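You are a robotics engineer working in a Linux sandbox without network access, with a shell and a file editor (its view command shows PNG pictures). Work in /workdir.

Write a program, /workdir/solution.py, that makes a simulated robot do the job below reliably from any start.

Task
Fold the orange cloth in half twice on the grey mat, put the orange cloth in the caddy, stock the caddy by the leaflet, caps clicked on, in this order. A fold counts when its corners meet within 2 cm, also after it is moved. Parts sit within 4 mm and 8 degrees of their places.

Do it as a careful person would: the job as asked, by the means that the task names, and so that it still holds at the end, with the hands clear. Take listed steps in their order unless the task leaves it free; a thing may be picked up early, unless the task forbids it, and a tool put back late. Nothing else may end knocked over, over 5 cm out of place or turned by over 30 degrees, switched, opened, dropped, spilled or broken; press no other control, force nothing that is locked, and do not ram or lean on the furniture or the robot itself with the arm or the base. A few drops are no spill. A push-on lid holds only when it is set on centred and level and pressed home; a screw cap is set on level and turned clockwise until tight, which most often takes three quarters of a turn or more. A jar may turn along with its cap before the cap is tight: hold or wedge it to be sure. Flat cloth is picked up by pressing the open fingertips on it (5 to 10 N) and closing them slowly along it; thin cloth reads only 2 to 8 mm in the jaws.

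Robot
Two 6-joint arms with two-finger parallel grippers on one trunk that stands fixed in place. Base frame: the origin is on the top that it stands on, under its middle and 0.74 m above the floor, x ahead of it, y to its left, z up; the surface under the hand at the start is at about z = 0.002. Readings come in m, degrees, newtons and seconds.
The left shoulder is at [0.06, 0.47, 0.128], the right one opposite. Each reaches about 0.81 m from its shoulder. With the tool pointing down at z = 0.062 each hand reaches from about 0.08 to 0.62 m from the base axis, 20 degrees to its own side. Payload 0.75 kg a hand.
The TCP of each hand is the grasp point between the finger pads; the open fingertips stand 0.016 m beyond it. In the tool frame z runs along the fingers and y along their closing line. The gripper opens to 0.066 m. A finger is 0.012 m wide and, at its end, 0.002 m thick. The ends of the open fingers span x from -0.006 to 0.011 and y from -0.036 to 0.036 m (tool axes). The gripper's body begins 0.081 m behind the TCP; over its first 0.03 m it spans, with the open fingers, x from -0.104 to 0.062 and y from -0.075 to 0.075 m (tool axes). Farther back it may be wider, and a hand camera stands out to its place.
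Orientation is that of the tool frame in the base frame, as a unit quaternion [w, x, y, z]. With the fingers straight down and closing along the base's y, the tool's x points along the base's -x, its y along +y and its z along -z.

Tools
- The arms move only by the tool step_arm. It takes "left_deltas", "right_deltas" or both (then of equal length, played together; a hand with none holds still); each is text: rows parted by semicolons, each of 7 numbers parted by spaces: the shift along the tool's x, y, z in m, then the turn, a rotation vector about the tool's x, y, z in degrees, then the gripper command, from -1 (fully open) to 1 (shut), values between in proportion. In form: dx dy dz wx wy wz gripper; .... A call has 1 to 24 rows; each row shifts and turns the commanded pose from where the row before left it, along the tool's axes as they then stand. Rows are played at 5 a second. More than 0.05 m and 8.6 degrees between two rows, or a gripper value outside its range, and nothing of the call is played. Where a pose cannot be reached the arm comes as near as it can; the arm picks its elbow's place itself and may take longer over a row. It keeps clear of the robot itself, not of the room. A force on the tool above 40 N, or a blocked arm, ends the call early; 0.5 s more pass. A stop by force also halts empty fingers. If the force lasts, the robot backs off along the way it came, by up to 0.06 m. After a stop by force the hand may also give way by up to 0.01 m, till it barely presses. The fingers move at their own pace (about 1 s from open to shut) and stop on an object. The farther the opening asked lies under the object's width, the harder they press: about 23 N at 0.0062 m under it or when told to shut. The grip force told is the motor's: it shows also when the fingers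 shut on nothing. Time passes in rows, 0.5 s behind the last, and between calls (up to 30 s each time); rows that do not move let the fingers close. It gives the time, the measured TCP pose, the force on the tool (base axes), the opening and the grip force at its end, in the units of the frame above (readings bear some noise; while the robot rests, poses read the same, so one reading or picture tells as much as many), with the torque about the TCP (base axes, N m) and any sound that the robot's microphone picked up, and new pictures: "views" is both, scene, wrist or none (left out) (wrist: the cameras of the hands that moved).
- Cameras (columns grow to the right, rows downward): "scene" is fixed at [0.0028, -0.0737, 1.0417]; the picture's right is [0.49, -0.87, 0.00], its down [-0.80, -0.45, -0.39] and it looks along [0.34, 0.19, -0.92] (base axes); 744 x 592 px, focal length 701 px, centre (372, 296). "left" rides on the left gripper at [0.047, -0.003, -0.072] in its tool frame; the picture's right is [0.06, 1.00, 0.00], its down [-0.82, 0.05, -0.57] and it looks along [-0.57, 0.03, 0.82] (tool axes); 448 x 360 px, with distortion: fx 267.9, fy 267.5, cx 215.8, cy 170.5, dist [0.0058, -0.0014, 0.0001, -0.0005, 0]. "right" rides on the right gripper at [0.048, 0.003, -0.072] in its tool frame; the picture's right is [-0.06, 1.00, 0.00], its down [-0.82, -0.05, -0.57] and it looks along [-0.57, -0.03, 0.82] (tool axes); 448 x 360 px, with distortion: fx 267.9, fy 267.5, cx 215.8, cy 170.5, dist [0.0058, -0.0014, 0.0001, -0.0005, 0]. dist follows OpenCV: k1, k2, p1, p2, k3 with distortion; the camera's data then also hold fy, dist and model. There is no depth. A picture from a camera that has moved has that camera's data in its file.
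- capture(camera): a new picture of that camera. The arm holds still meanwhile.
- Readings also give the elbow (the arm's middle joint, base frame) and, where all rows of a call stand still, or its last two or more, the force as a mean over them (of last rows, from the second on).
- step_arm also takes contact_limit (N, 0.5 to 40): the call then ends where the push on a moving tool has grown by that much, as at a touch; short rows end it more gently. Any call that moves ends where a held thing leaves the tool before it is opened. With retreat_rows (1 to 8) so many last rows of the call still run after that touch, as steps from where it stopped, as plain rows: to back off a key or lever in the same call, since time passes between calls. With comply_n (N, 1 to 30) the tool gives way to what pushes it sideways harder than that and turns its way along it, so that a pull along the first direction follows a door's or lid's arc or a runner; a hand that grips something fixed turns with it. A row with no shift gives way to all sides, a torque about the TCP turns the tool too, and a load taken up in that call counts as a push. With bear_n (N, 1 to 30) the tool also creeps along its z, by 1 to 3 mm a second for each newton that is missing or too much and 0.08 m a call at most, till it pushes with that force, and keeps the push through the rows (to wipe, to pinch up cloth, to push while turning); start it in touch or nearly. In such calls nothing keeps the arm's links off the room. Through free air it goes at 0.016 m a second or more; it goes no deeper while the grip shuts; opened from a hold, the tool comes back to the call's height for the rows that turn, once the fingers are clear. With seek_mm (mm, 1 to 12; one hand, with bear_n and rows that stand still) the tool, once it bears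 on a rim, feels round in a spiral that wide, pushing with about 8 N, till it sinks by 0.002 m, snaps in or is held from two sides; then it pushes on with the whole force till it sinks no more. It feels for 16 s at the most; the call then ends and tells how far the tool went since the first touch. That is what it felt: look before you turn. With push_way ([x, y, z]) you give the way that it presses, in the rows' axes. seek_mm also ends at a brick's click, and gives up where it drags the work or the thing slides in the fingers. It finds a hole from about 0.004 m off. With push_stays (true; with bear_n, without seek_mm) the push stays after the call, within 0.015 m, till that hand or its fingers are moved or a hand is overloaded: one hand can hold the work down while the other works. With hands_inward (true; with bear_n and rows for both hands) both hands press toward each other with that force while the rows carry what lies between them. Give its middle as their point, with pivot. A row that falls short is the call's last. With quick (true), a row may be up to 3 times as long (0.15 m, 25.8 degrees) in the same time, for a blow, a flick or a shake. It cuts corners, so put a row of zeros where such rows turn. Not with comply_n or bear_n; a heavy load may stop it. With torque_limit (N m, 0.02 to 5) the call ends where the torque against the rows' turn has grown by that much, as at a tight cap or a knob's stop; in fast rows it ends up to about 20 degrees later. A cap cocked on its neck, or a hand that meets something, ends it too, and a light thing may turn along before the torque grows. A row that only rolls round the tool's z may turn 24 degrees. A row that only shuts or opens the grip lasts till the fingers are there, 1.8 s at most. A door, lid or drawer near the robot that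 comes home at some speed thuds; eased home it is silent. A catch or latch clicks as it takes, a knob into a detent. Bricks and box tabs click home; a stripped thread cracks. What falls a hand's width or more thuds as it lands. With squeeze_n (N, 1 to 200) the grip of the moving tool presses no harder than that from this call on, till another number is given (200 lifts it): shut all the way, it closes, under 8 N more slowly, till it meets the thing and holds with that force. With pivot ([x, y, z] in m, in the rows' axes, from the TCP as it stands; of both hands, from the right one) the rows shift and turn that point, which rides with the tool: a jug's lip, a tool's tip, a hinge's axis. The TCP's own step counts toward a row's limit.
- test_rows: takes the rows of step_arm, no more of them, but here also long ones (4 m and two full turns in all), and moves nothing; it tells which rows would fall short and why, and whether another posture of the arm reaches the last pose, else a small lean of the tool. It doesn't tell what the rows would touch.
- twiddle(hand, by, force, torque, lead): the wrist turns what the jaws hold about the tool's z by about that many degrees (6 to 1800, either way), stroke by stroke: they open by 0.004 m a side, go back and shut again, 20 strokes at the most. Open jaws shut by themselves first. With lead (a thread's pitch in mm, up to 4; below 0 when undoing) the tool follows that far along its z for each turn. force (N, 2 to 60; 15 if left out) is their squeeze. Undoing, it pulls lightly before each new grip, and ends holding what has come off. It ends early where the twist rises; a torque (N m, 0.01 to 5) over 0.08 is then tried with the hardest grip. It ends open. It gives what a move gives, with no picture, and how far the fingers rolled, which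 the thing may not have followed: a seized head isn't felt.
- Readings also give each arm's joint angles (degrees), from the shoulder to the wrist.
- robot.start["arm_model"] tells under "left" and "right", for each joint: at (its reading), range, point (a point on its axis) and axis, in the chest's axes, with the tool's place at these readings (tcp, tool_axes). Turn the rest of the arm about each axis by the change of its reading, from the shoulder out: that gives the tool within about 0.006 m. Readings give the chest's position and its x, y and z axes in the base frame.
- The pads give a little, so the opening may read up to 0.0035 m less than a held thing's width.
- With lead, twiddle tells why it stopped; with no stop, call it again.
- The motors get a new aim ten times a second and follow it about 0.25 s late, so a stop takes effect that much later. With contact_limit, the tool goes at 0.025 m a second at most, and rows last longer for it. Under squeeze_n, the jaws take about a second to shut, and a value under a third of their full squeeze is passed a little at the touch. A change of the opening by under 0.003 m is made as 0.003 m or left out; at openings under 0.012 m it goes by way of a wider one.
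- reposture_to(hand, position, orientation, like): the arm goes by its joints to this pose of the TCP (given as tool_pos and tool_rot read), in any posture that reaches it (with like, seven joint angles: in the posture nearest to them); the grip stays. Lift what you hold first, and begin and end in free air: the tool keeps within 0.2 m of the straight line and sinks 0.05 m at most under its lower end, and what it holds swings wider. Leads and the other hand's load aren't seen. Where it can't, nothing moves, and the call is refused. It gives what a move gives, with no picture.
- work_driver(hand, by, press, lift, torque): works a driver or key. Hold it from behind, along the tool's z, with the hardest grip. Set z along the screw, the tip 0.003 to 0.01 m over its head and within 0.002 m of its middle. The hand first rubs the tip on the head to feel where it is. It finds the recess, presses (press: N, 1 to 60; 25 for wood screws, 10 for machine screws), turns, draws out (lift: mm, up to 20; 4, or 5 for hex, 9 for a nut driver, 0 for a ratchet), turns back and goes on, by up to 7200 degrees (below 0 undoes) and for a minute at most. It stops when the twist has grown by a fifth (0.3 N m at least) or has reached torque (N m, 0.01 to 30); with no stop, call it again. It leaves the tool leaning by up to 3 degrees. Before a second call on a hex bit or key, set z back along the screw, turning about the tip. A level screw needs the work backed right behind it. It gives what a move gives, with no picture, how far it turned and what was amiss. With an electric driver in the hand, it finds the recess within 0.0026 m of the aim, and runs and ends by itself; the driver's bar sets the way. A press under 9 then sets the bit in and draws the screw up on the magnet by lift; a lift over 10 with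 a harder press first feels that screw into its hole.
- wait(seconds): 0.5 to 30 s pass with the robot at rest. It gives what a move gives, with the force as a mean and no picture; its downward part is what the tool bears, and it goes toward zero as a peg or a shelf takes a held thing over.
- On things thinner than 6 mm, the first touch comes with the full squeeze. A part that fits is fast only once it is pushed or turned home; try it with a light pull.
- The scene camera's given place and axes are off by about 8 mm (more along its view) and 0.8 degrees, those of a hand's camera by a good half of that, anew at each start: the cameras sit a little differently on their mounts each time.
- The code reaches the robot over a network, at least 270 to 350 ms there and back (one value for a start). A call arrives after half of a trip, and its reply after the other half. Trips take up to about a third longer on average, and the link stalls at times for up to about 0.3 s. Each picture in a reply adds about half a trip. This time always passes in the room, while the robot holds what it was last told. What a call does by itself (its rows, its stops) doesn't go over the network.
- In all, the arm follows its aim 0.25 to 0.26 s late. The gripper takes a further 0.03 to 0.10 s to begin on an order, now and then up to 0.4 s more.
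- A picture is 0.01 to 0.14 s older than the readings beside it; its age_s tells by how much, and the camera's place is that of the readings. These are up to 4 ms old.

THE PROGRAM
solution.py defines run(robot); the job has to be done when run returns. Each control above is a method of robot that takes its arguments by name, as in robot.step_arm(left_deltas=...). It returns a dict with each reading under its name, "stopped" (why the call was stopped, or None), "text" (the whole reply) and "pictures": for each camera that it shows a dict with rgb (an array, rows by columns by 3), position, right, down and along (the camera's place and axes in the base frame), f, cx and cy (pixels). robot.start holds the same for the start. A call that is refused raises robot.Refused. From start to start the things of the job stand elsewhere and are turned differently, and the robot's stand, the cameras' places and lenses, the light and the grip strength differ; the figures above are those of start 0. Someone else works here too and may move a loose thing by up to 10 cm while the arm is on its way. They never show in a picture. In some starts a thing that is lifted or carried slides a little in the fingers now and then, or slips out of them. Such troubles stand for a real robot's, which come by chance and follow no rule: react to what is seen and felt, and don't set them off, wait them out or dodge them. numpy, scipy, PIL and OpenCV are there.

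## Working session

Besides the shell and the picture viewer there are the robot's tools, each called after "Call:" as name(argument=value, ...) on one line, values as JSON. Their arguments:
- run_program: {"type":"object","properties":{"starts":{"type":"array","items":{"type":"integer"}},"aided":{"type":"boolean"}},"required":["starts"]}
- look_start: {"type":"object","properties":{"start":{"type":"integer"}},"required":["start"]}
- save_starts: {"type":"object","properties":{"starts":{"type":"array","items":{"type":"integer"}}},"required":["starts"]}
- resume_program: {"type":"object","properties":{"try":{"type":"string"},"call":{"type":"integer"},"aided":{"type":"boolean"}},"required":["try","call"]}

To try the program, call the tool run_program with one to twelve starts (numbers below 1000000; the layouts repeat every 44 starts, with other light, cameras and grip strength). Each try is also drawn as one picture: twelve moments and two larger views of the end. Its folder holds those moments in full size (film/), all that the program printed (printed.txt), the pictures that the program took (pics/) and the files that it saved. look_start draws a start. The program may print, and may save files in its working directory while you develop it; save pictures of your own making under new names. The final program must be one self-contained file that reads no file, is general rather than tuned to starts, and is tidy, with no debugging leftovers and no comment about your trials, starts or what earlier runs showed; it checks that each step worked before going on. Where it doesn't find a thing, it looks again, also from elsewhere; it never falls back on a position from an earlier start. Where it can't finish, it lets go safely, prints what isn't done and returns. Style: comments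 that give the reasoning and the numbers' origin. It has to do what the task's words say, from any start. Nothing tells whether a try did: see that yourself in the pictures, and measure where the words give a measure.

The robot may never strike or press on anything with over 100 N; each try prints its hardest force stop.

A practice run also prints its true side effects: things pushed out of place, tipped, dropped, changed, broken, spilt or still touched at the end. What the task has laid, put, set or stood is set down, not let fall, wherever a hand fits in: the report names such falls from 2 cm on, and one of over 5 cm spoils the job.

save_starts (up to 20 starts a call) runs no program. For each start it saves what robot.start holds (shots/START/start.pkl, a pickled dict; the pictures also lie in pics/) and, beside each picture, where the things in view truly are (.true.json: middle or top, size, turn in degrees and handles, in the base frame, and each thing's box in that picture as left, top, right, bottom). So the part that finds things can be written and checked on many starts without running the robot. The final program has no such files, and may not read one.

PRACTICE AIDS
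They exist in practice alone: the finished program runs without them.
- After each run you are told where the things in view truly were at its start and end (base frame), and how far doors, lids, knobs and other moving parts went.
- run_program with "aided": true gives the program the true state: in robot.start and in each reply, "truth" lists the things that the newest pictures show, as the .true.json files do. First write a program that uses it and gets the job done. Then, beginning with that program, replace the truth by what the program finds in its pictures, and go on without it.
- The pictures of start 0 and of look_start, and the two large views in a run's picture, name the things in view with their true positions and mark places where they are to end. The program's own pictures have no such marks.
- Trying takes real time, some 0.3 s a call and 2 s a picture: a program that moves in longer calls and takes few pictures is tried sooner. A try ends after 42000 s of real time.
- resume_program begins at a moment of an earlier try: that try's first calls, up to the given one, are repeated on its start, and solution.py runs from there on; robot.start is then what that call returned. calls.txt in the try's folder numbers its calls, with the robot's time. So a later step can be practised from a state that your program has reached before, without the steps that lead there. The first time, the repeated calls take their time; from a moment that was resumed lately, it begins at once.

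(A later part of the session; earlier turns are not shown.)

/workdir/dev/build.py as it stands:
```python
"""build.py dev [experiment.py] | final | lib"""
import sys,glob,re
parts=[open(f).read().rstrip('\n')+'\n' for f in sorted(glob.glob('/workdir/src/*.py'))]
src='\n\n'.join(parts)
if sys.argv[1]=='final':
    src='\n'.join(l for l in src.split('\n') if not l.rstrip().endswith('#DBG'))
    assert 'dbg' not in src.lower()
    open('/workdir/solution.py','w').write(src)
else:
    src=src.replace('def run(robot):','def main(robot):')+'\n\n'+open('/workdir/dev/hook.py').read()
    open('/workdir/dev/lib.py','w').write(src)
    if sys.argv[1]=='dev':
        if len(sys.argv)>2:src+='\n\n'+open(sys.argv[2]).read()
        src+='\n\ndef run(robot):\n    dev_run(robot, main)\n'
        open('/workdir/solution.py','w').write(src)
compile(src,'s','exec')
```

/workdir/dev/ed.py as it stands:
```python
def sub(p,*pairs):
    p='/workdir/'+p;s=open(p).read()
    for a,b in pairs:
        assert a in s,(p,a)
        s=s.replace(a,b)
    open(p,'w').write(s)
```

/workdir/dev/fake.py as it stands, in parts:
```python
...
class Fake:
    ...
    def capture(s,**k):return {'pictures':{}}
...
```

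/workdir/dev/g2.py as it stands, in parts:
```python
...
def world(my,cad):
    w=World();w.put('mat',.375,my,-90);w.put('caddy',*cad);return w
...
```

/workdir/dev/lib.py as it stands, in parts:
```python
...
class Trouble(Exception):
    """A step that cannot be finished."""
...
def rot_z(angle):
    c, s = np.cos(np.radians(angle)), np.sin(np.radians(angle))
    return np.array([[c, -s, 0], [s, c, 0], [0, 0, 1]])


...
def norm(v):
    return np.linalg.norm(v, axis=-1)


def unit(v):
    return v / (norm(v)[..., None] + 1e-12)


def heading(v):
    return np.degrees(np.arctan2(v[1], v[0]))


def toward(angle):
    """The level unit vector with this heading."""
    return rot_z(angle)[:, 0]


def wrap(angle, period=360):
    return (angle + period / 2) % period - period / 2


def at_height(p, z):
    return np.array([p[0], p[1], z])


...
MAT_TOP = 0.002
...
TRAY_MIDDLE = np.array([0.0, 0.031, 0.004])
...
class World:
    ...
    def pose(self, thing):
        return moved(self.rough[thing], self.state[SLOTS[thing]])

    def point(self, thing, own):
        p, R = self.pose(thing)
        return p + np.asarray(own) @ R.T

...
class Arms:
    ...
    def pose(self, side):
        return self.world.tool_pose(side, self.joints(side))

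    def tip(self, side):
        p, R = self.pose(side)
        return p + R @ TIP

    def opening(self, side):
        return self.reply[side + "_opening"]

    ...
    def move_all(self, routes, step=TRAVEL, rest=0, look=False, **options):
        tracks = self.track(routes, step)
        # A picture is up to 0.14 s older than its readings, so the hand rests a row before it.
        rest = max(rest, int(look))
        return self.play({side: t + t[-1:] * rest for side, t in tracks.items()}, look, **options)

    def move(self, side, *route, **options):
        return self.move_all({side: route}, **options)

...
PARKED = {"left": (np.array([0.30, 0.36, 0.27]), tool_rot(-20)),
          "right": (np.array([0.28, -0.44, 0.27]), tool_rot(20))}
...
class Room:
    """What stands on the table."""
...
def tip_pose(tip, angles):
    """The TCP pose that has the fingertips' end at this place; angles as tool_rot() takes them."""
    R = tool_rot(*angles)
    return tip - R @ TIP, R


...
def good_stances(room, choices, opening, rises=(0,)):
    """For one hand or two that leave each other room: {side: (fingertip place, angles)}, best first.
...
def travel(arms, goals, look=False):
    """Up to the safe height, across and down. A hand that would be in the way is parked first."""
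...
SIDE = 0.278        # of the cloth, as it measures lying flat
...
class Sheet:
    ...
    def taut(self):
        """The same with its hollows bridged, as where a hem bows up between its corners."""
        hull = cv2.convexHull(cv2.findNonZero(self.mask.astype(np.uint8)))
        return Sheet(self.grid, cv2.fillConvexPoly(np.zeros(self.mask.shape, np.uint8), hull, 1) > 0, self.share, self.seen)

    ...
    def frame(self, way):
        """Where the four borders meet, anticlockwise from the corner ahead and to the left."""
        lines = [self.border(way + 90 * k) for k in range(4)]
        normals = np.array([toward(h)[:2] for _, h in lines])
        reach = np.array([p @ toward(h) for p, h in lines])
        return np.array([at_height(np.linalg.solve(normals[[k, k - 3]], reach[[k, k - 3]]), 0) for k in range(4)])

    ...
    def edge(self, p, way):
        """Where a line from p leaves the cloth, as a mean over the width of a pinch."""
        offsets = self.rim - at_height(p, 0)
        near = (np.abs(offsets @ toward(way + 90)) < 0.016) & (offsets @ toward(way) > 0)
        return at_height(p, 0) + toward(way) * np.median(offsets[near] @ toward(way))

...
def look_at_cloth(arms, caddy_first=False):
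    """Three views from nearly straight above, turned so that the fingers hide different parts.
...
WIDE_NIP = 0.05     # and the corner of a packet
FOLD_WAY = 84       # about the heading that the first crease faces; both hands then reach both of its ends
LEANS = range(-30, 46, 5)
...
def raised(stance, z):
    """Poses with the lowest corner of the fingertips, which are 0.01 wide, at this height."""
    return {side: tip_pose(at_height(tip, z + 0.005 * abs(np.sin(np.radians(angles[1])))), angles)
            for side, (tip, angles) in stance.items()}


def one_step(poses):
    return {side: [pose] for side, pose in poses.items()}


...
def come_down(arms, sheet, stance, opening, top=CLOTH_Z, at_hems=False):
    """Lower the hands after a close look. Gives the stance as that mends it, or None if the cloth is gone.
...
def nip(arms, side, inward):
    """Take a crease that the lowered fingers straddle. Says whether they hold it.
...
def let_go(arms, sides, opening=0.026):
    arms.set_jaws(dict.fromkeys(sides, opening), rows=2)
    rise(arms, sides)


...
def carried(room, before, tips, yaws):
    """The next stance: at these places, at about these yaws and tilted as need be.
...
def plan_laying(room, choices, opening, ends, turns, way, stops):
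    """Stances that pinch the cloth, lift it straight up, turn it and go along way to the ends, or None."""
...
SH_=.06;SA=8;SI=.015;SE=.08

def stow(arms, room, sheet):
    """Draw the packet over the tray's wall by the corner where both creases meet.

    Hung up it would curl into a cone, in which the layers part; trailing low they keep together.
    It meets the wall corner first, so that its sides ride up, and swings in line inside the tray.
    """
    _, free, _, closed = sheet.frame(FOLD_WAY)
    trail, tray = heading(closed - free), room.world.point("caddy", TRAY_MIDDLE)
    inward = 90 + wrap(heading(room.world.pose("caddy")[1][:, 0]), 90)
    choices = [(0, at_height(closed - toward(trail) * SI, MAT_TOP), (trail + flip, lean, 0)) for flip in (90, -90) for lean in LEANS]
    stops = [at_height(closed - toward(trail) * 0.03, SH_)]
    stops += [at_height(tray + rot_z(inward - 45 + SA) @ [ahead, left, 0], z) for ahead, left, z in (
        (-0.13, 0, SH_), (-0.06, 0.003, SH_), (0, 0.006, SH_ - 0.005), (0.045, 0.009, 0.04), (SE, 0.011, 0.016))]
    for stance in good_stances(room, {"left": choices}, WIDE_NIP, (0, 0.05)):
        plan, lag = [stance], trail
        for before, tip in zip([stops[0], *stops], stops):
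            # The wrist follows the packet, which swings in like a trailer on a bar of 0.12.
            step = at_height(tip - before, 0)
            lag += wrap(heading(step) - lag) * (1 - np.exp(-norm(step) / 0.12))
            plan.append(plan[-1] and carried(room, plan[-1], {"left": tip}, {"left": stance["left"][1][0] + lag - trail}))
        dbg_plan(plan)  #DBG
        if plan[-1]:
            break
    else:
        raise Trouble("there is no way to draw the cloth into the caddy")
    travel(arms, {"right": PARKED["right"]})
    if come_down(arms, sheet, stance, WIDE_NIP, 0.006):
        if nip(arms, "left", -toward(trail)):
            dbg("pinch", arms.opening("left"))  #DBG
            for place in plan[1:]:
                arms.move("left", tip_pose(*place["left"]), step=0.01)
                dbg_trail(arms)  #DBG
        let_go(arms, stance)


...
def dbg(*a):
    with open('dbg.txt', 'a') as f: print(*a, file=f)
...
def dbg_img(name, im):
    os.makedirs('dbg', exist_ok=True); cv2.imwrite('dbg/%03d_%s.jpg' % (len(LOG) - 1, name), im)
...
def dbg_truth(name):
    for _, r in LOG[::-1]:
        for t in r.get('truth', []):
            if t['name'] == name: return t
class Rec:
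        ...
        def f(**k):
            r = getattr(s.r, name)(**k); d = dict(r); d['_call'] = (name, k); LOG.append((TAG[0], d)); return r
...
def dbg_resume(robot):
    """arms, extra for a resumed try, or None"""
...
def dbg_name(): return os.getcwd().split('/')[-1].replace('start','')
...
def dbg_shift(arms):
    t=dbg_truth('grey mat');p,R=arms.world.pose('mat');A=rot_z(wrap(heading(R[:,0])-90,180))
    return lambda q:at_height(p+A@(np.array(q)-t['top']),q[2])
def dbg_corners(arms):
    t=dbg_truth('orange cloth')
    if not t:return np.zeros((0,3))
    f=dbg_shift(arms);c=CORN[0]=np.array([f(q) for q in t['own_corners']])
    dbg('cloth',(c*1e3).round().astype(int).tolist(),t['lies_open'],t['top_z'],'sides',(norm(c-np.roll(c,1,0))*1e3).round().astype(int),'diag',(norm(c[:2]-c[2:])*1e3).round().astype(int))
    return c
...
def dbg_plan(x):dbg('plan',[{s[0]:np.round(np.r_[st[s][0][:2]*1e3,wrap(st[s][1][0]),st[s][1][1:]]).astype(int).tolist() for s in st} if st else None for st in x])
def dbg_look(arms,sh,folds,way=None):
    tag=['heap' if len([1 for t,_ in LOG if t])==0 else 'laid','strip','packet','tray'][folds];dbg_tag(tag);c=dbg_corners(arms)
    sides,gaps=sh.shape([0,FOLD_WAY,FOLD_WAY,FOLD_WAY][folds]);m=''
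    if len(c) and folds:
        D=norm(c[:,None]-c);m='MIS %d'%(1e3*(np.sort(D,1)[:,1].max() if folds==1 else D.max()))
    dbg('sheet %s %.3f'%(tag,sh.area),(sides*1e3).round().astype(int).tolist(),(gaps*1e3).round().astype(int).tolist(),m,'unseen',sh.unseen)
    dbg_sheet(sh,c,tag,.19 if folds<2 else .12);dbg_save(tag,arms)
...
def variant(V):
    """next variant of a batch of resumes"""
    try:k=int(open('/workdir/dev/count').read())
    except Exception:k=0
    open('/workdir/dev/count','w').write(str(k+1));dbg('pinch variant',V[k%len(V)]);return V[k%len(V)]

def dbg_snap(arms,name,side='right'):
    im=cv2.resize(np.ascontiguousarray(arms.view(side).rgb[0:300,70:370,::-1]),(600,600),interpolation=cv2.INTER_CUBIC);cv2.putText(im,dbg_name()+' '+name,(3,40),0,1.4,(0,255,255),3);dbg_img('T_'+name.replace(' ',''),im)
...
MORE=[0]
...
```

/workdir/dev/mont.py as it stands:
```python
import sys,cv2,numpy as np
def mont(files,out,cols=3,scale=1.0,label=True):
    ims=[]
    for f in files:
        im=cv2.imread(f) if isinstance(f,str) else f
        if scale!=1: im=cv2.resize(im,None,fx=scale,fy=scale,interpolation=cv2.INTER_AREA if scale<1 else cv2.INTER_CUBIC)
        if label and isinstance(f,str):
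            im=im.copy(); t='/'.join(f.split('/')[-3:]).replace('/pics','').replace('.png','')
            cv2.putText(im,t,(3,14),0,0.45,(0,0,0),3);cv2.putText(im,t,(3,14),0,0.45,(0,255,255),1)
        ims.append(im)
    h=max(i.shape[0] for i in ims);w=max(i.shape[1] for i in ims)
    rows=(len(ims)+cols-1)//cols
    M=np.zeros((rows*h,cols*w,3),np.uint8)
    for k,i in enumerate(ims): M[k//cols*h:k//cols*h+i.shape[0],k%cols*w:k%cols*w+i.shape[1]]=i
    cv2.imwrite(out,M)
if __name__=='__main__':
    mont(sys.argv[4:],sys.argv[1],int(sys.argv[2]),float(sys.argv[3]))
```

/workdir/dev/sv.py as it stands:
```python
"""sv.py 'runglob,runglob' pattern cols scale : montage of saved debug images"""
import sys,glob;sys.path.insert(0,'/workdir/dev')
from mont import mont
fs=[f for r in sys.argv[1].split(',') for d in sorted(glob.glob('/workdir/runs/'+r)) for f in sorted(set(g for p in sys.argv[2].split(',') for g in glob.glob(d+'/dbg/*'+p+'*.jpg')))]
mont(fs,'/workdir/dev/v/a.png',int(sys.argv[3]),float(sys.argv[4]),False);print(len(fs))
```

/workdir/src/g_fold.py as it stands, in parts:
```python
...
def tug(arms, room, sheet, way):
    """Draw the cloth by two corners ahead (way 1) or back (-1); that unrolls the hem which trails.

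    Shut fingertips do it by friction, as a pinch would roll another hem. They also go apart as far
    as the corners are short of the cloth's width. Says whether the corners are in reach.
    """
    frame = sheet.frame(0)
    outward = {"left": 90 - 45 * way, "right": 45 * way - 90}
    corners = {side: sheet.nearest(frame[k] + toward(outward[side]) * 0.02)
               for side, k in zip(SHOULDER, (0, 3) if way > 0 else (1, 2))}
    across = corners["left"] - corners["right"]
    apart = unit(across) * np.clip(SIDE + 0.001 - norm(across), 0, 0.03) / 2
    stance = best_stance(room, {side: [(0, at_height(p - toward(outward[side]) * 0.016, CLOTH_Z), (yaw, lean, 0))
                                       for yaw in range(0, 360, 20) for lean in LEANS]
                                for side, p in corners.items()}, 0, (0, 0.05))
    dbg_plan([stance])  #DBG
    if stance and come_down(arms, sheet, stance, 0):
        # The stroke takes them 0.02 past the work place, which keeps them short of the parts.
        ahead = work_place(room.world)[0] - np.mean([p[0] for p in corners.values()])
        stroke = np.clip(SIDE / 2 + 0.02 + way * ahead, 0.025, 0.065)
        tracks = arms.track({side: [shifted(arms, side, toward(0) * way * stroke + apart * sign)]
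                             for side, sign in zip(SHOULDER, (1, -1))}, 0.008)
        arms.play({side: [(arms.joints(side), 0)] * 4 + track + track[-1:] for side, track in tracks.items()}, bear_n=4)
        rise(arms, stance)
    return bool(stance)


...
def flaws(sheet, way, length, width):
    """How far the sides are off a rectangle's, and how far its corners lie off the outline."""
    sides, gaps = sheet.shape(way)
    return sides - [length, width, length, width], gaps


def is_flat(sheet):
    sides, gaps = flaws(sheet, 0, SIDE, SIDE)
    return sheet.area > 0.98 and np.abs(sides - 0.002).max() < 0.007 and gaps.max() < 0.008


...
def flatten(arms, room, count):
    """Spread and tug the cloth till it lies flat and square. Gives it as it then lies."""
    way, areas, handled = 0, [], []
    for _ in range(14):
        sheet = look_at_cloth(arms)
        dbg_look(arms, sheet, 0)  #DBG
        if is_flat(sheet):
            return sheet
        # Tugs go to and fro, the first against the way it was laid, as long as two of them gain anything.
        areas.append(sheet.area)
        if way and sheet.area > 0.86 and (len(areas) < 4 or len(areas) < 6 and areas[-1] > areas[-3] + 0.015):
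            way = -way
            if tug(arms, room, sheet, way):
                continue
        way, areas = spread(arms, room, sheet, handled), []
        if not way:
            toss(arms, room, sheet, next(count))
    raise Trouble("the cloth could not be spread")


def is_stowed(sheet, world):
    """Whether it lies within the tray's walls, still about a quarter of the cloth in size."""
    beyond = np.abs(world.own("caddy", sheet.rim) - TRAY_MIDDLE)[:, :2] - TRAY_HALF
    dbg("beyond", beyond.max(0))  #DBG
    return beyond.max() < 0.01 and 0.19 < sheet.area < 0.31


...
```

```bash
cd /workdir && python dev/sv.py '121*' S_tray,S_packet 6 .42; grep -h "^sheet \(tray\|packet\)" runs/121*/dbg.txt | cut -c1-80
```

```text
22
sheet packet 0.274 [143, 144, 147, 143] [1, 5, 5, 3] MIS 12 unseen 0
sheet tray 0.266 [150, 145, 138, 139] [9, 5, 2, 4] MIS 13 unseen 0
sheet packet 0.284 [149, 157, 146, 147] [2, 18, 8, 2] MIS 32 unseen 0
sheet packet 0.269 [149, 125, 152, 150] [1, 5, 7, 5] MIS 15 unseen 0
sheet tray 0.259 [149, 138, 141, 139] [6, 11, 2, 8] MIS 23 unseen 0
sheet packet 0.274 [151, 134, 148, 147] [3, 7, 5, 4] MIS 15 unseen 0
sheet tray 0.264 [159, 141, 139, 136] [9, 14, 1, 6] MIS 26 unseen 0
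sheet packet 0.275 [144, 139, 146, 151] [7, 1, 6, 5] MIS 14 unseen 0
sheet tray 0.255 [147, 145, 138, 136] [7, 9, 4, 15] MIS 13 unseen 0
sheet packet 0.266 [143, 136, 148, 142] [3, 4, 5, 4] MIS 11 unseen 0
sheet tray 0.265 [147, 142, 142, 140] [8, 2, 6, 4] MIS 13 unseen 0
sheet packet 0.272 [140, 145, 146, 145] [2, 4, 4, 3] MIS 16 unseen 0
sheet tray 0.257 [142, 139, 140, 139] [4, 2, 3, 5] MIS 22 unseen 0
sheet packet 0.270 [144, 135, 146, 149] [0, 1, 7, 1] MIS 11 unseen 0
sheet tray 0.258 [145, 142, 139, 140] [5, 9, 3, 12] MIS 14 unseen 0
sheet packet 0.278 [144, 145, 145, 148] [1, 5, 6, 3] MIS 15 unseen 0
sheet tray 0.257 [142, 149, 137, 139] [6, 7, 2, 15] MIS 18 unseen 0
sheet packet 0.283 [152, 153, 146, 142] [2, 15, 5, 3] MIS 20 unseen 0
sheet packet 0.271 [141, 138, 149, 147] [2, 4, 5, 4] MIS 18 unseen 0
sheet tray 0.251 [138, 139, 139, 140] [2, 6, 4, 6] MIS 17 unseen 0
sheet packet 0.274 [142, 144, 146, 145] [1, 6, 6, 1] MIS 15 unseen 0
sheet tray 0.273 [152, 147, 141, 138] [3, 12, 4, 4] MIS 21 unseen 0
```

View /workdir/dev/v/a.png

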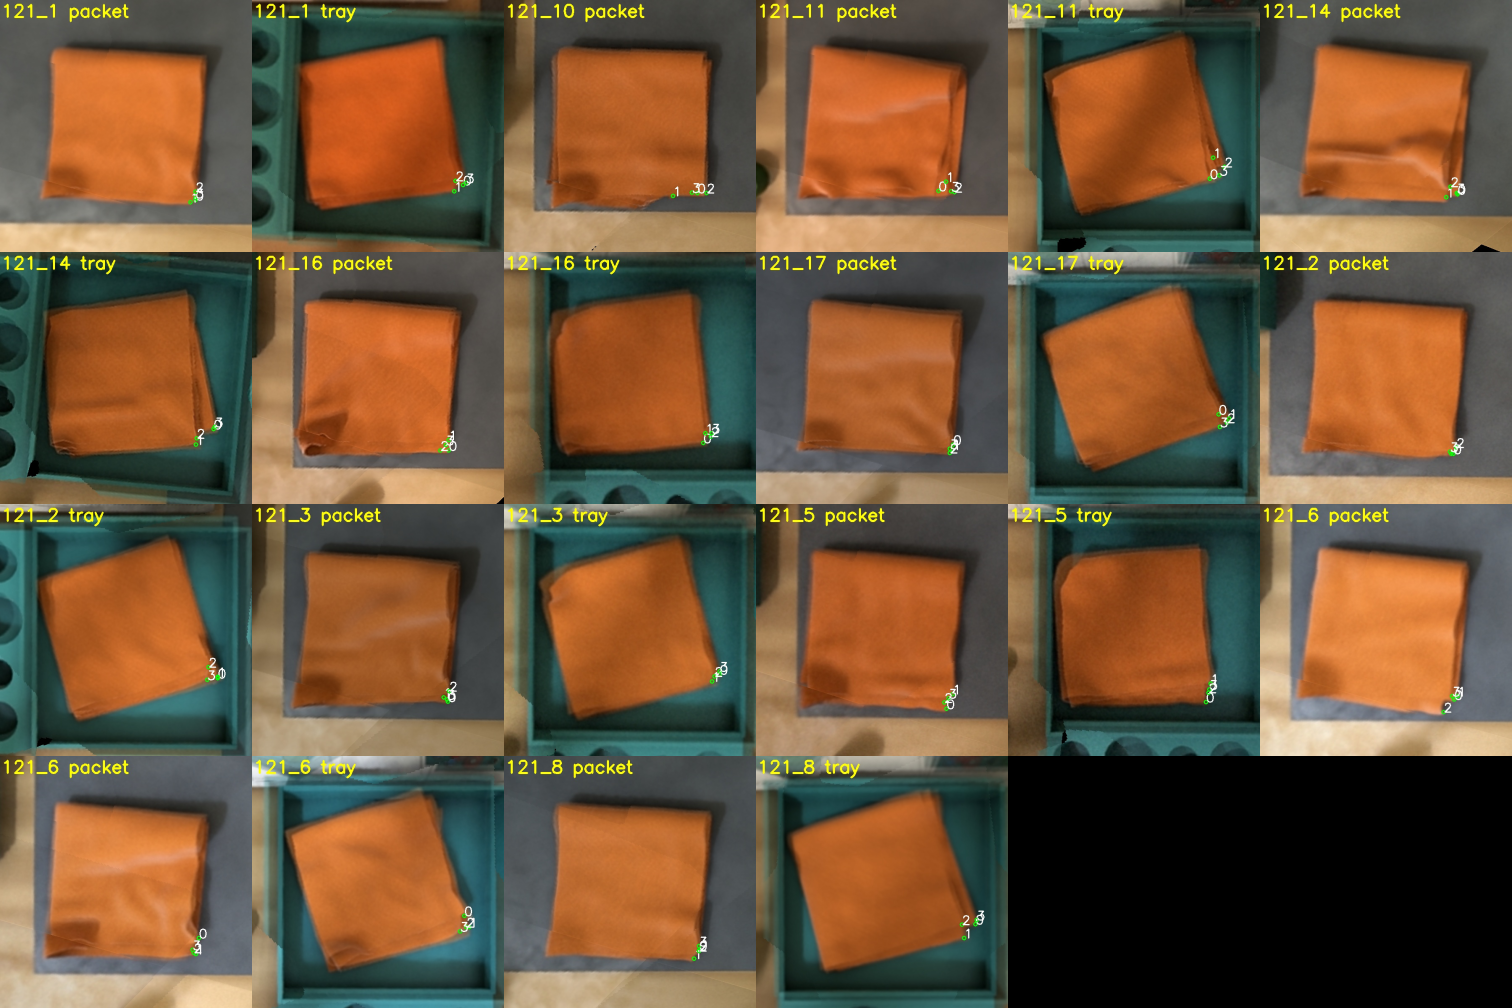

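```bash
cd /workdir && cat dev/x40.py | cut -c1-260; tail -4 dev/x41.py | cut -c1-300; tail -3 dev/x42.py | cut -c1-300; tail -3 dev/x43.py | cut -c1-300; for r in $(seq 96 120); do for d in runs/$(printf %03d $r)_*; do v=$(grep -h "pinch variant" $d/dbg.txt | cut -c15-120); [ -n "$v" ] && echo "${d#runs/} $v $(grep -ho 'MIS [0-9]*' $d/dbg.txt | tr '\n' ' ')"; done; done 2>/dev/null | tail -32
```

```text
def main(robot):
    V=variant(VARS)
    arms,e=dbg_resume(robot);room=Room(arms.world)
    sheet=look_at_cloth(arms);dbg_corners(arms)
    frame = sheet.frame(FOLD_WAY) + UP * MAT_TOP
    along, across = strip_axes(frame)
    dbg_rel(arms, "start", heading(across))
    choices = [(2 * off + 1000 * inset + 3 * max(0, bank - 6), frame[3] + along * inset - across * 0.004, (heading(-along) - off, lean, -bank))
               for inset in (0.01, 0.02) for off in (0, 10, 20, 30) for lean in range(0, 46, 5) for bank in (0, 6, 12, 18)]
    stance = best_stance(room, {"left": choices}, NIP, (0, 0.05));page=plan_page(room, frame)
    arms.jaws["right"] = 0.05
    travel(arms, {"right": tip_pose(at_height(frame[2]-(along+across)*.03, .12), (heading(along + across), 35, 0))})
    come_down(arms, sheet, stance, NIP, 0.005)
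    nip(arms, "left", -across);dbg_rel(arms,'nip');dbg_snap(arms,'nip','left')
    wall = wall_route(frame, stance["left"], page["left"][0])
    for k,p in enumerate(wall):
        arms.move("left", p, step=0.01, tied=True, rest=1);dbg_rel(arms,'w%d'%k)
        if k in(1,3,5):dbg_snap(arms,'w%d'%k);dbg_snap(arms,'l%d'%k,'left')
VARS=[{}]
    arms.move("right", raised(stance, .011)["right"], step=0.01, rest=1);dbg_rel(arms,'11');dbg_snap(arms,'11')
    arms.settle(raised(stance, 0.011), 0.0015);dbg_rel(arms,'set');dbg_snap(arms,'set')
    arms.set_jaws({"right": 0}, squeeze_n=20);dbg("pinch", arms.opening("left"), arms.opening("right")); dbg_rel(arms, "shut")
VARS=[{}]
        lay(arms,[plan[0],plan[2],*plan[2:]])
    mis(arms,'end');arms.move('right',aloft('right',eye),PARKED['right']);sh=look_at_cloth(arms,True);dbg_look(arms,sh,3)
VARS=[{'kind':'old'},{'kind':'corner'},{'kind':'edge'}]
    let_go(arms,stance);snap(arms,'legend')
    mis(arms,'end');arms.move('right',aloft('right',eye),PARKED['right']);sh=look_at_cloth(arms,True);dbg_look(arms,sh,3)
VARS=[{'kind':'wedge'},{'kind':'corner'}]
096_start3 {'TURN': 0, 'LW': 35, 'LE': 35} MIS 29 
097_start3 {} MIS 21 
098_start1 {} MIS 20 
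099_start6 {} MIS 42 
100_start3 {} MIS 18 
101_start1 {} MIS 17 
102_start6 {} MIS 21 
104_start4 {} 
105_start4 {} 
107_start9 {'kind': 'old'} MIS 42 
108_start9 {'kind': 'corner'} MIS 59 
109_start9 {'kind': 'edge'} MIS 67 
110_start9 {'kind': 'wedge'} MIS 13 
111_start9 {'kind': 'corner'} MIS 12 
112_start10 {'CI': 0.032, 'CZ': 0.012, 'GU': 0.022, 'GV': 0.028, 'RZ': 0.016} MIS 21 MIS 30 
113_start3 {'CI': 0.032, 'CZ': 0.012, 'GU': 0.022, 'GV': 0.028, 'RZ': 0.016} MIS 17 MIS 20 
114_start14 {'CI': 0.032, 'CZ': 0.012, 'GU': 0.022, 'GV': 0.028, 'RZ': 0.016} MIS 9 MIS 18 
115_start10 {'WS': 0.015, 'CZ': 0.018, 'CI': 0.028, 'GU': 0.014, 'GV': 0.031, 'CS': 0.008, 'SA': 12, 'SI': 0.015, 'WID MIS 280 MIS 226 
116_start3 {'WS': 0.015, 'CZ': 0.018, 'CI': 0.028, 'GU': 0.014, 'GV': 0.031, 'CS': 0.008, 'SA': 12, 'SI': 0.015, 'WID MIS 9 MIS 16 
117_start14 {'WS': 0.015, 'CZ': 0.018, 'CI': 0.028, 'GU': 0.014, 'GV': 0.031, 'CS': 0.008, 'SA': 12, 'SI': 0.015, 'WID MIS 23 MIS 26 
118_start10 {'WS': 0.003, 'CZ': 0.013, 'CI': 0.032, 'CO': 0.003, 'GU': 0.021, 'GV': 0.03, 'CS': 0.014, 'SA': 8, 'SI':  MIS 11 MIS 10 
119_start3 {'WS': 0.003, 'CZ': 0.013, 'CI': 0.032, 'CO': 0.003, 'GU': 0.021, 'GV': 0.03, 'CS': 0.014, 'SA': 8, 'SI':  MIS 19 MIS 20 
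120_start14 {'WS': 0.003, 'CZ': 0.013, 'CI': 0.032, 'CO': 0.003, 'GU': 0.021, 'GV': 0.03, 'CS': 0.014, 'SA': 8, 'SI':  MIS 18 MIS 14 
```

```bash
cd /workdir && python - <<'E'
import sys;sys.path.insert(0,'dev')
from ed import sub
sub('src/g_fold.py',
('''    Shut fingertips do it by friction, as a pinch would roll another hem. They also go apart as far
    as the corners are short of the cloth's width. Says whether the corners are in reach.
''','''    Shut fingertips do it by friction, as a pinch would roll another hem. They also go apart till
    the hem between them is taut. Says whether the corners are in reach.
'''),
("    apart = unit(across) * np.clip(SIDE + 0.001 - norm(across), 0, 0.03) / 2\n",
"    # Friction bends the soft arms toward each other, by 0.016 on the way out and 0.002 on the way back.\n    apart = unit(across) * (np.clip(SIDE + 0.005 - norm(across), 0, 0.03) + (0.016 if way > 0 else 0.002)) / 2\n"),
('''    frame = sheet.frame(0)
    outward''','''    frame = sheet.taut().frame(0)
    outward'''),
('''    frame = sheet.frame(0)
    # The near''','''    frame = sheet.taut().frame(0)
    # The near'''),
('''def is_flat(sheet):
    sides, gaps = flaws(sheet, 0, SIDE, SIDE)
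    return sheet.area > 0.98 and np.abs(sides - 0.002).max() < 0.007 and gaps.max() < 0.008
''','''def is_flat(sheet, slack=0.005):
    # The bridged outline reads 0.005 large, and its corners lie up to 0.006 beyond the cloth's.
    sides, gaps = flaws(sheet.taut(), 0, SIDE + 0.005, SIDE + 0.005)
    return sheet.area > 0.99 - 2 * slack and max(*np.abs(sides), *gaps) < 0.009 + slack
'''),
('''    for _ in range(14):
        sheet = look_at_cloth(arms)
        dbg_look(arms, sheet, 0)  #DBG
        if is_flat(sheet):''','''    for rounds in range(30):
        sheet = look_at_cloth(arms)
        dbg_look(arms, sheet, 0)  #DBG
        # Each spreading adds creases, so the demands ease as the rounds go by.
        if is_flat(sheet, min(0.0004 * rounds, 0.005)):'''),
("beyond.max() < 0.01 and","beyond.max() < 0.02 and"))
E
cat > dev/x44.py <<'E'
"""stow by the free corner"""
def mis(arms,tag):
    arms.robot.capture(camera='scene');c=np.array(dbg_truth('orange cloth')['own_corners']);t=arms.tip('left');f=dbg_shift(arms);q=np.array([f(x) for x in c])-t
    dbg('pinch',tag,'MIS %d'%(1e3*norm(c[:,None]-c).max()),arms.opening('left'),(q@rot_z(39)*1e3).round().astype(int).tolist())
def scene(arms,tag,half=110):
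    P=arms.robot.capture(camera='scene')['pictures']['scene'];m=np.array(dbg_truth('orange cloth')['centre'])-P['position'];u=int(P['cx']+P['f']*(m@P['right'])/(m@P['along']));v=int(P['cy']+P['f']*(m@P['down'])/(m@P['along']))
    im=np.pad(P['rgb'][...,::-1],((200,200),(200,200),(0,0)))[v+200-half:v+200+half,u+200-half:u+200+half];im=cv2.resize(np.ascontiguousarray(im),(600,600),interpolation=cv2.INTER_CUBIC)
    cv2.putText(im,dbg_name()+' '+tag,(3,40),0,1.4,(0,255,255),3);dbg_img('S_'+tag,im)
def stow(arms,room,sheet):
    _, free, _, closed = sheet.frame(FOLD_WAY)
    trail, tray = heading(closed - free), room.world.point("caddy", TRAY_MIDDLE)
    inward = 90 + wrap(heading(room.world.pose("caddy")[1][:, 0]), 90)
    way=inward+135
    choices=[(0,at_height(free+toward(trail)*(FI-FO/2),MAT_TOP),(trail+flip,lean,bank)) for flip in(90,-90) for lean in LEANS for bank in (0,)]
    plan=plan_laying(room,{'left':choices},FO,{'left':tray+toward(way)*.07},{'left':wrap(way+180-trail)},way,[(.16,.26),(.165,.19),(.15,.16),(.1,.115),(.012,.035),(0,.018)])
    if not plan:raise Trouble('noplan')
    travel(arms,{'right':PARKED['right']})
    come_down(arms,sheet,plan[0],FO,.006);mis(arms,'down');dbg_snap(arms,'down','left')
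    nip(arms,'left',toward(trail));mis(arms,'nip');dbg_snap(arms,'nip','left')
    arms.move_all(one_step(raised(plan[0],.04)),step=.008,tied=True,rest=1);mis(arms,'lift');dbg_snap(arms,'lift','left')
    for k,st in enumerate(plan[1:]):
        arms.move('left',tip_pose(*st['left']),step=.012,rest=3*(k<2),tied=True)
        if k in(1,3,6):mis(arms,'leg%d'%k);scene(arms,'leg%d'%k)
    let_go(arms,plan[0]);mis(arms,'end');dbg_snap(arms,'end','left')
def main(robot):
    globals().update(variant(VARS))
    arms,e=dbg_resume(robot);room=Room(arms.world)
    sh=look_at_cloth(arms);dbg_corners(arms)
    stow(arms,room,sh);sh=look_at_cloth(arms,True);dbg_look(arms,sh,3)
VARS=[dict(FI=.04,FO=.05),dict(FI=.03,FO=.04)]
E
echo 0 > dev/count; python dev/build.py dev dev/x44.py; ls runs/121_start14/state_packet* runs/121_start11/state_packet*
```

```text
runs/121_start11/state_packet_173.pkl
runs/121_start14/state_packet_133.pkl
```

Call:
resume_program(try="121_start14", call=133, aided=true)

```text
start 14: the program ran to its end; ended at 469 s after 40 calls; force stops 0; side effects: none; picture: runs/122_start14/film.png
truly, at the start (base frame, m): orange cloth middle [0.43, -0.206, 0.019], its own corners [[0.321, -0.177, 0.003], [0.379, -0.245, 0.003], [0.508, -0.305, 0.003], [0.496, -0.087, 0.004]], 39% lying open; grey mat top [0.375, -0.145, 0.002], turned -90.0 degrees; caddy top [0.391, 0.095, 0.006], turned 175.0 degrees; white spray bottle middle [0.225, 0.374, 0.048], turned 158.0 degrees; red air blower middle [0.207, 0.256, 0.059], turned -168.0 degrees; yellow swab tube middle [0.145, 0.233, 0.039], turned -52.0 degrees; green putty pot middle [0.122, 0.07, 0.022], turned -161.0 degrees; blue bottle cap middle [0.506, 0.376, 0.015], turned -136.0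 degrees; black tube cap middle [0.437, 0.395, 0.009], turned -132.0 degrees; green pot lid middle [0.277, 0.302, 0.008], turned -104.0 degrees; teal cleaning caddy middle [0.394, 0.126, 0.018], turned 175.0 degrees; leaflet middle [0.644, 0.285, 0.133], turned -90.0 degrees
truly, at the end (base frame, m): orange cloth middle [0.422, 0.114, 0.019], its own corners [[0.467, 0.031, 0.012], [0.33, 0.073, 0.027], [0.332, 0.066, 0.015], [0.468, 0.032, 0.007]], 20% lying open; grey mat top [0.375, -0.145, 0.002], turned -90.0 degrees; caddy top [0.391, 0.095, 0.006], turned 175.0 degrees; white spray bottle middle [0.225, 0.374, 0.048], turned 158.0 degrees; red air blower middle [0.207, 0.256, 0.059], turned -168.0 degrees; yellow swab tube middle [0.145, 0.233, 0.039], turned -52.0 degrees; green putty pot middle [0.122, 0.07, 0.022], turned -161.0 degrees; blue bottle cap middle [0.506, 0.376, 0.015], turned -136.0 degrees; black tube cap middle [0.437, 0.395, 0.009], turned -132.0 degrees; green pot lid middle [0.277, 0.302, 0.008], turned -104.0 degrees; teal cleaning caddy middle [0.394, 0.126, 0.018], turned 175.0 degrees; yellow data lead middle [0.33, -0.453, 0.002]; red data lead middle [0.233, -0.453, 0.002]; yellow data plug middle [0.306, -0.545, 0.004], turned 90.0 degrees; red data plug middle [0.257, -0.545, 0.004], turned 90.0 degrees; yellow data plug middle [0.354, -0.545, 0.004], turned 90.0 degrees
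```

```bash
cd /workdir; grep -h "^pinch\|^sheet\|^plan\|Error\|Trouble" runs/122*/dbg.txt | cut -c1-260; python dev/sv.py '122*' S_,T_ 4 .55
```

```text
pinch variant {'FI': 0.04, 'FO': 0.05}
plan [{'l': [210, -186, -49, 40, 0]}, {'l': [210, -186, -49, 45, -45]}, {'l': [464, 150, -50, 30, -30]}, {'l': [468, 153, -50, 30, -30]}, {'l': [457, 143, -50, 15, -15]}, {'l': [418, 111, -50, 15, -15]}, {'l': [351, 55, -50, 0, 0]}, {'l': [341, 47, -50, 0, 0]}
pinch down MIS 14 0.0497 [[-6, -5, -7], [-2, 5, -1], [4, -4, -5], [-5, -5, -12]]
pinch nip MIS 30 0.0022 [[-28, -1, 1], [0, 2, 8], [0, 0, 8], [-29, 0, -4]]
pinch lift MIS 30 0.0022 [[-12, -9, -13], [0, 2, 8], [-1, 0, 8], [-11, -9, -19]]
pinch leg1 MIS 268 0.0019 [[-70, -99, -228], [2, 2, 6], [1, 0, 4], [-67, -99, -233]]
pinch leg3 MIS 188 0.0019 [[-59, -102, -132], [2, 0, 8], [2, -2, 7], [-56, -102, -139]]
pinch leg6 MIS 130 0.0019 [[80, -103, 4], [-2, -2, 9], [-1, -3, 7], [82, -103, -1]]
pinch end MIS 145 0.0259 [[78, -108, -30], [-1, 12, -15], [-4, 5, -27], [79, -108, -35]]
sheet tray 0.192 [148, 120, 64, 101] [13, 1, 15, 3] MIS 145 unseen 0
8
```

View /workdir/dev/v/a.png

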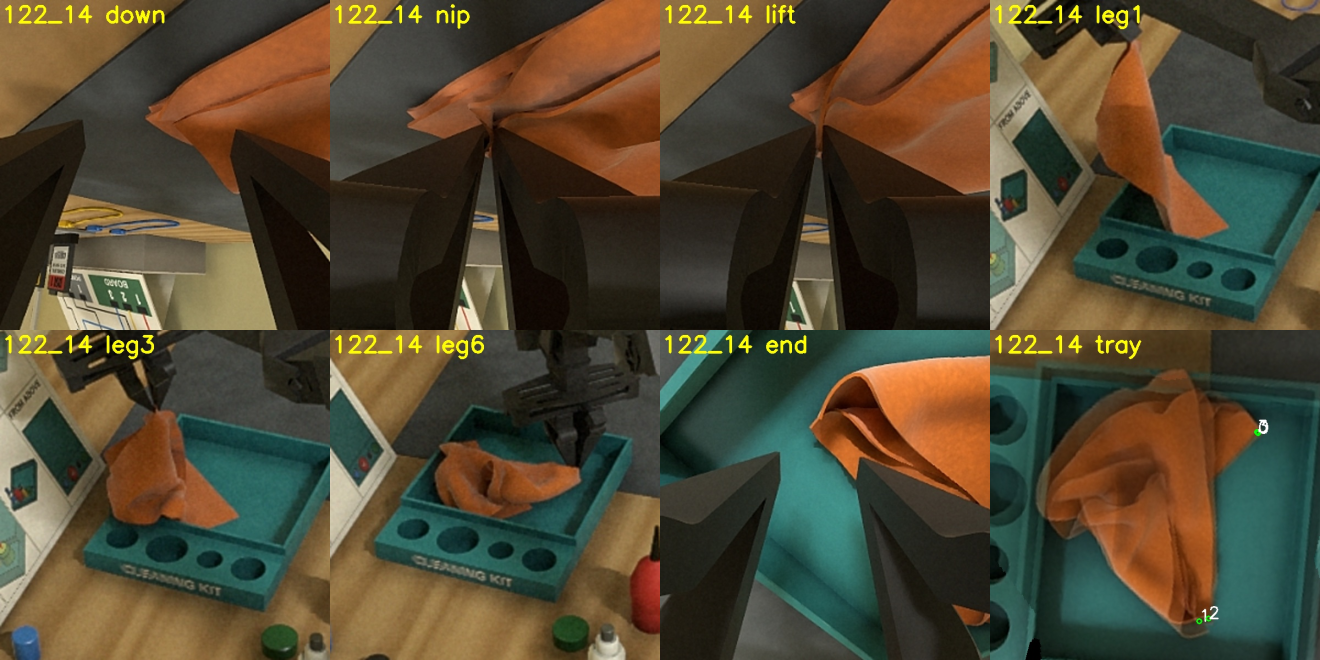

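```bash
cd /workdir && cat dev/x43.py | cut -c1-240; grep -h "^pinch\|^sheet" runs/11[01]*/dbg.txt | cut -c1-150
```

```text
"""stow variants"""
def nip2(arms, side, inward, opening):
    arms.play({side: [(arms.joints(side), opening)] * 5}, squeeze_n=200, **downward(arms, side, 3))
    track = arms.track({side: [shifted(arms, side, inward * (opening/2+.001))]}, 0.0036)[side]
    openings = np.linspace(opening, 0.013, len(track))
    arms.play({side: [(joints, o) for (joints, _), o in zip(track, openings)]}, **downward(arms, side, 3))
    arms.play({side: [(arms.joints(side), 0)]}, squeeze_n=20, **downward(arms, side, 3))
def mis(arms,tag):
    arms.robot.capture(camera='scene');c=np.array(dbg_truth('orange cloth')['own_corners']);D=norm(c[:,None]-c)
    dbg('rel',tag,int(D.max()*1e3),((c-at_height(c.mean(0),0))*1e3).round().astype(int).tolist())
def snap(arms,tag):
    P=arms.robot.capture(camera='right')['pictures']['right'];im=cv2.resize(np.ascontiguousarray(P['rgb'][20:320,70:370,::-1][::-1,::-1]),(600,600),interpolation=cv2.INTER_CUBIC)
    cv2.putText(im,dbg_name()+' '+tag,(3,40),0,1.4,(0,255,255),3);dbg_img('T_'+tag,im)
def main(robot):
    V=variant(VARS);arms,e=dbg_resume(robot);room=Room(arms.world);sheet=look_at_cloth(arms);mis(arms,'start')
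    tray=room.world.point("caddy", TRAY_MIDDLE);near,free,farh,closed=sheet.frame(FOLD_WAY)
    eye=looking_at(tray+[-.03,-.06,.03],85,20,.17);eye=eye[0]-toward(85)*.06,eye[1]
    while not reachable('right',*eye):eye=eye[0]-toward(60)*.01,eye[1]
    out=heading(closed-free);wedge=V['kind']=='wedge';op=V.get('op',.062 if wedge else .04);inset=V.get('inset',.024 if wedge else .01)
    choices=[(0,at_height(closed-toward(out)*inset,MAT_TOP),(out+flip,lean,0)) for flip in((0,180) if wedge else(90,-90)) for lean in LEANS]
    stance=best_stance(room,{'left':choices},op,(0,.05));dbg_plan([stance])
    way=out+wrap(heading(room.world.pose("caddy")[1][:, 0])+45-out,90);H=V.get('H',.06);d=toward(way)
    travel(arms,{'right':PARKED['right']});come_down(arms,sheet,stance,op,MAT_TOP if wedge else .006)
    if wedge:pinch(arms,'left',stance['left'],out+180,MAT_TOP)
    else:nip2(arms,'left',-toward(out),op)
    dbg('pinch',arms.opening('left'));mis(arms,'nip')
    tip=arms.tip('left');yaw=stance['left'][1][0];plan=[stance]
    stops=[(tip-toward(out)*.008,H),(tray-d*.13,H),(tray-d*.06,H),(tray+d*0,H-.005),(tray+d*.05,.04),(tray+d*.088,.016)]
    for k,(p,z) in enumerate(stops):
        plan.append(carried(room,plan[-1],{'left':at_height(p,z)},{'left':yaw+(way-out if k else 0)}))
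    dbg_plan(plan)
    for k,st in enumerate(plan[1:]):
        arms.move('left',tip_pose(*st['left']),step=.01);mis(arms,'leg%d'%k)
        if k==2:arms.move('right',aloft('right',eye),eye)
        if k>=2:snap(arms,'leg%d'%k)
    let_go(arms,stance);snap(arms,'legend')
    mis(arms,'end');arms.move('right',aloft('right',eye),PARKED['right']);sh=look_at_cloth(arms,True);dbg_look(arms,sh,3)
VARS=[{'kind':'wedge'},{'kind':'corner'}]
pinch variant {'kind': 'wedge'}
pinch left 0.0031
pinch 0.0031
sheet tray 0.193 [74, 144, 138, 146] [1, 5, 2, 3] MIS 13 unseen 0
pinch variant {'kind': 'corner'}
pinch 0.0054
sheet tray 0.256 [138, 143, 140, 140] [6, 2, 3, 7] MIS 12 unseen 0
```

```bash
cd /workdir && for d in runs/11[2-9]_* runs/120_*; do echo "${d#runs/} $(grep -h '^pinch h' $d/dbg.txt | sed 's/pinch //' | tr '\n' '|')"; done; grep -h "^rel" runs/111*/dbg.txt | cut -c1-120
```

```text
112_start10 
113_start3 
114_start14 
115_start10 h45 m278 f190,-197|h58 m275 f183,-199|h80 m277 f195,-186|h80 m275 f193,-187|h77 m252 f189,-153|h72 m225 f175,-129|
116_start3 h41 m11 f6,1|h49 m11 f6,0|h54 m9 f5,2|h47 m11 f1,2|h51 m14 f5,7|h52 m16 f7,6|
117_start14 h49 m23 f4,-10|h67 m24 f4,-11|h56 m24 f4,-9|h51 m30 f3,-7|h47 m26 f4,-8|h47 m26 f3,-8|
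118_start10 h45 m9 f0,-1|h59 m9 f1,-1|h66 m9 f1,0|h61 m13 f2,6|h63 m9 f-1,4|h58 m10 f1,6|
119_start3 h43 m19 f12,0|h60 m19 f12,0|h64 m20 f13,1|h61 m26 f15,3|h62 m17 f5,1|h59 m21 f14,5|
120_start14 h41 m15 f8,-2|h75 m16 f12,2|h66 m15 f12,3|h57 m16 f11,7|h50 m12 f3,2|h51 m14 f9,6|
rel start 11 [[3, -3, 14], [1, -1, 3], [-1, 4, 6], [-2, -1, 8]]
rel nip 11 [[3, -3, 14], [1, -1, 3], [-1, 4, 6], [-2, -1, 8]]
rel leg0 12 [[3, -2, 15], [1, -2, 3], [-1, 3, 6], [-3, -1, 8]]
rel leg1 12 [[3, -2, 15], [1, -1, 3], [-1, 3, 6], [-3, 0, 8]]
rel leg2 10 [[2, -5, 8], [2, 1, 3], [-1, 5, 4], [-3, 0, 4]]
rel leg3 17 [[1, -2, 44], [3, -2, 27], [0, 3, 32], [-4, 1, 35]]
rel leg4 12 [[1, -3, 18], [2, -1, 6], [0, 3, 9], [-5, 0, 13]]
rel leg5 13 [[2, -3, 19], [2, -1, 6], [0, 3, 9], [-4, 1, 13]]
rel end 12 [[2, -3, 18], [2, -1, 6], [0, 3, 9], [-5, 1, 12]]
```

```bash
cd /workdir && python - <<'E'
s=open('dev/x44.py').read()
a=s.index('def stow(');b=s.index('def main(')
s=s[:a]+'''def stow(arms, room, sheet):
    near, free, far, closed = sheet.frame(FOLD_WAY)
    trail, tray = heading(closed - near) + 90, room.world.point("caddy", TRAY_MIDDLE)
    inward = 90 + wrap(heading(room.world.pose("caddy")[1][:, 0]), 90)
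    grip = sheet.edge(closed + (near - closed) * SP - toward(trail) * 0.04, trail) - toward(trail) * SI
    choices = [(0, at_height(grip, MAT_TOP), (trail + flip, lean, 0)) for flip in (90, -90) for lean in LEANS]
    stops = [at_height(grip - toward(trail) * 0.02, SH_)]
    stops += [at_height(tray + rot_z(inward) @ [ahead, left + (SP - .5) * .14, 0], z) for ahead, left, z in (
        (-0.125, -SO, SH_), (-0.06, -SO, SH_), (-0.01, -SO * .7, SH_ - 0.005), (0.025, -SO * .35, 0.04), (SE, 0, 0.016))]
    for stance in good_stances(room, {"left": choices}, WIDE_NIP, (0, 0.05)):
        plan, lag = [stance], trail
        for before, tip in zip([stops[0], *stops], stops):
            step = at_height(tip - before, 0)
            lag += wrap(heading(step) - lag) * (1 - np.exp(-norm(step) / 0.12))
            plan.append(plan[-1] and carried(room, plan[-1], {"left": tip}, {"left": stance["left"][1][0] + lag - trail}))
        dbg_plan(plan)  #DBG
        if plan[-1]:
            break
    else:
        raise Trouble("there is no way to draw the cloth into the caddy")
    travel(arms, {"right": PARKED["right"]})
    if come_down(arms, sheet, stance, WIDE_NIP, 0.006):
        dbg_snap(arms,'down','left')
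        if nip(arms, "left", -toward(trail)):
            mis(arms,'nip');dbg_snap(arms,'nip','left')
            for k,place in enumerate(plan[1:]):
                arms.move("left", tip_pose(*place["left"]), step=0.01)
                if MORE[0]:mis(arms,'leg%d'%k);scene(arms,'leg%d'%k)
        let_go(arms, stance)
'''+'''def main(robot):
    globals().update(variant(VARS));MORE[0]=1
    arms,e=dbg_resume(robot);room=Room(arms.world)
    sh=look_at_cloth(arms);dbg_corners(arms)
    stow(arms,room,sh);sh=look_at_cloth(arms,True);dbg_look(arms,sh,3)
VARS=[dict(SP=.5,SI=.012,SO=.02,SE=.052,SH_=.065)]
'''
s=s.replace("q=np.array([f(x) for x in c])-t","q=c-c[c[:,2].argmin()]*[1,1,0]").replace("rot_z(39)","rot_z(heading(t-f(c.mean(0)))-27)")
open('dev/x45.py','w').write(s)
E
echo 0 > dev/count; python dev/build.py dev dev/x45.py
```

```text
(no output)
```

Call:
resume_program(try="121_start14", call=133, aided=true)

```text
start 14: the program ran to its end; ended at 465 s after 40 calls; force stops 0; side effects: none; picture: runs/123_start14/film.png
truly, at the start (base frame, m): orange cloth middle [0.43, -0.206, 0.019], its own corners [[0.321, -0.177, 0.003], [0.379, -0.245, 0.003], [0.508, -0.305, 0.003], [0.496, -0.087, 0.004]], 39% lying open; grey mat top [0.375, -0.145, 0.002], turned -90.0 degrees; caddy top [0.391, 0.095, 0.006], turned 175.0 degrees; white spray bottle middle [0.225, 0.374, 0.048], turned 158.0 degrees; red air blower middle [0.207, 0.256, 0.059], turned -168.0 degrees; yellow swab tube middle [0.145, 0.233, 0.039], turned -52.0 degrees; green putty pot middle [0.122, 0.07, 0.022], turned -161.0 degrees; blue bottle cap middle [0.506, 0.376, 0.015], turned -136.0 degrees; black tube cap middle [0.437, 0.395, 0.009], turned -132.0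 degrees; green pot lid middle [0.277, 0.302, 0.008], turned -104.0 degrees; teal cleaning caddy middle [0.394, 0.126, 0.018], turned 175.0 degrees; leaflet middle [0.644, 0.285, 0.133], turned -90.0 degrees
truly, at the end (base frame, m): orange cloth middle [0.387, 0.069, 0.017], its own corners [[0.39, -0.04, 0.005], [0.309, 0.06, 0.011], [0.311, 0.058, 0.012], [0.39, -0.04, 0.003]], 31% lying open; grey mat top [0.375, -0.145, 0.002], turned -90.0 degrees; caddy top [0.391, 0.095, 0.006], turned 175.0 degrees; white spray bottle middle [0.225, 0.374, 0.048], turned 158.0 degrees; red air blower middle [0.207, 0.256, 0.059], turned -168.0 degrees; yellow swab tube middle [0.145, 0.233, 0.039], turned -52.0 degrees; green putty pot middle [0.122, 0.07, 0.022], turned -161.0 degrees; blue bottle cap middle [0.506, 0.376, 0.015], turned -136.0 degrees; black tube cap middle [0.437, 0.395, 0.009], turned -132.0 degrees; green pot lid middle [0.277, 0.302, 0.008], turned -104.0 degrees; teal cleaning caddy middle [0.394, 0.126, 0.018], turned 175.0 degrees; yellow data lead middle [0.33, -0.453, 0.002]; red data lead middle [0.233, -0.453, 0.002]; yellow data plug middle [0.306, -0.545, 0.004], turned 90.0 degrees; red data plug middle [0.257, -0.545, 0.004], turned 90.0 degrees; yellow data plug middle [0.354, -0.545, 0.004], turned 90.0 degrees
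```

```bash
cd /workdir; grep -h "^pinch\|^sheet\|^plan\|Error\|Trouble" runs/123*/dbg.txt | cut -c1-260; python dev/sv.py '123*' S_,T_ 5 .5
```

```text
pinch variant {'SP': 0.5, 'SI': 0.012, 'SO': 0.02, 'SE': 0.052, 'SH_': 0.065}
plan [{'l': [277, -65, 174, -30, 0]}, {'l': [275, -85, 174, -15, 15]}, {'l': [404, -34, 131, -30, 0]}, {'l': [410, 30, 149, -30, 0]}, {'l': [408, 81, 160, -30, 0]}, {'l': [405, 116, 167, -30, 0]}, {'l': [400, 144, 172, -15, -15]}]
pinch nip MIS 15 0.0027 [[-1, 0, 7], [-3, 12, 13], [1, 3, 11], [0, 0, 3]]
pinch leg0 MIS 56 0.0027 [[-1, -1, 9], [-5, 56, 6], [-1, 48, 5], [0, 0, 3]]
pinch leg1 MIS 141 0.0027 [[0, 0, 8], [32, 138, 6], [33, 130, 6], [0, 0, 3]]
pinch leg2 MIS 128 0.0027 [[0, -1, 8], [31, 123, 15], [34, 119, 13], [0, 0, 3]]
pinch leg3 MIS 145 0.0027 [[-1, -1, 8], [23, 139, 38], [24, 135, 40], [0, 0, 3]]
pinch leg4 MIS 134 0.0027 [[-1, 1, 6], [24, 132, 11], [25, 130, 12], [0, 0, 3]]
pinch leg5 MIS 129 0.0027 [[-1, -1, 5], [11, 128, 11], [13, 125, 12], [0, 0, 3]]
sheet tray 0.323 [183, 223, 256, 102] [14, 0, 84, 2] MIS 128 unseen 0
9
```

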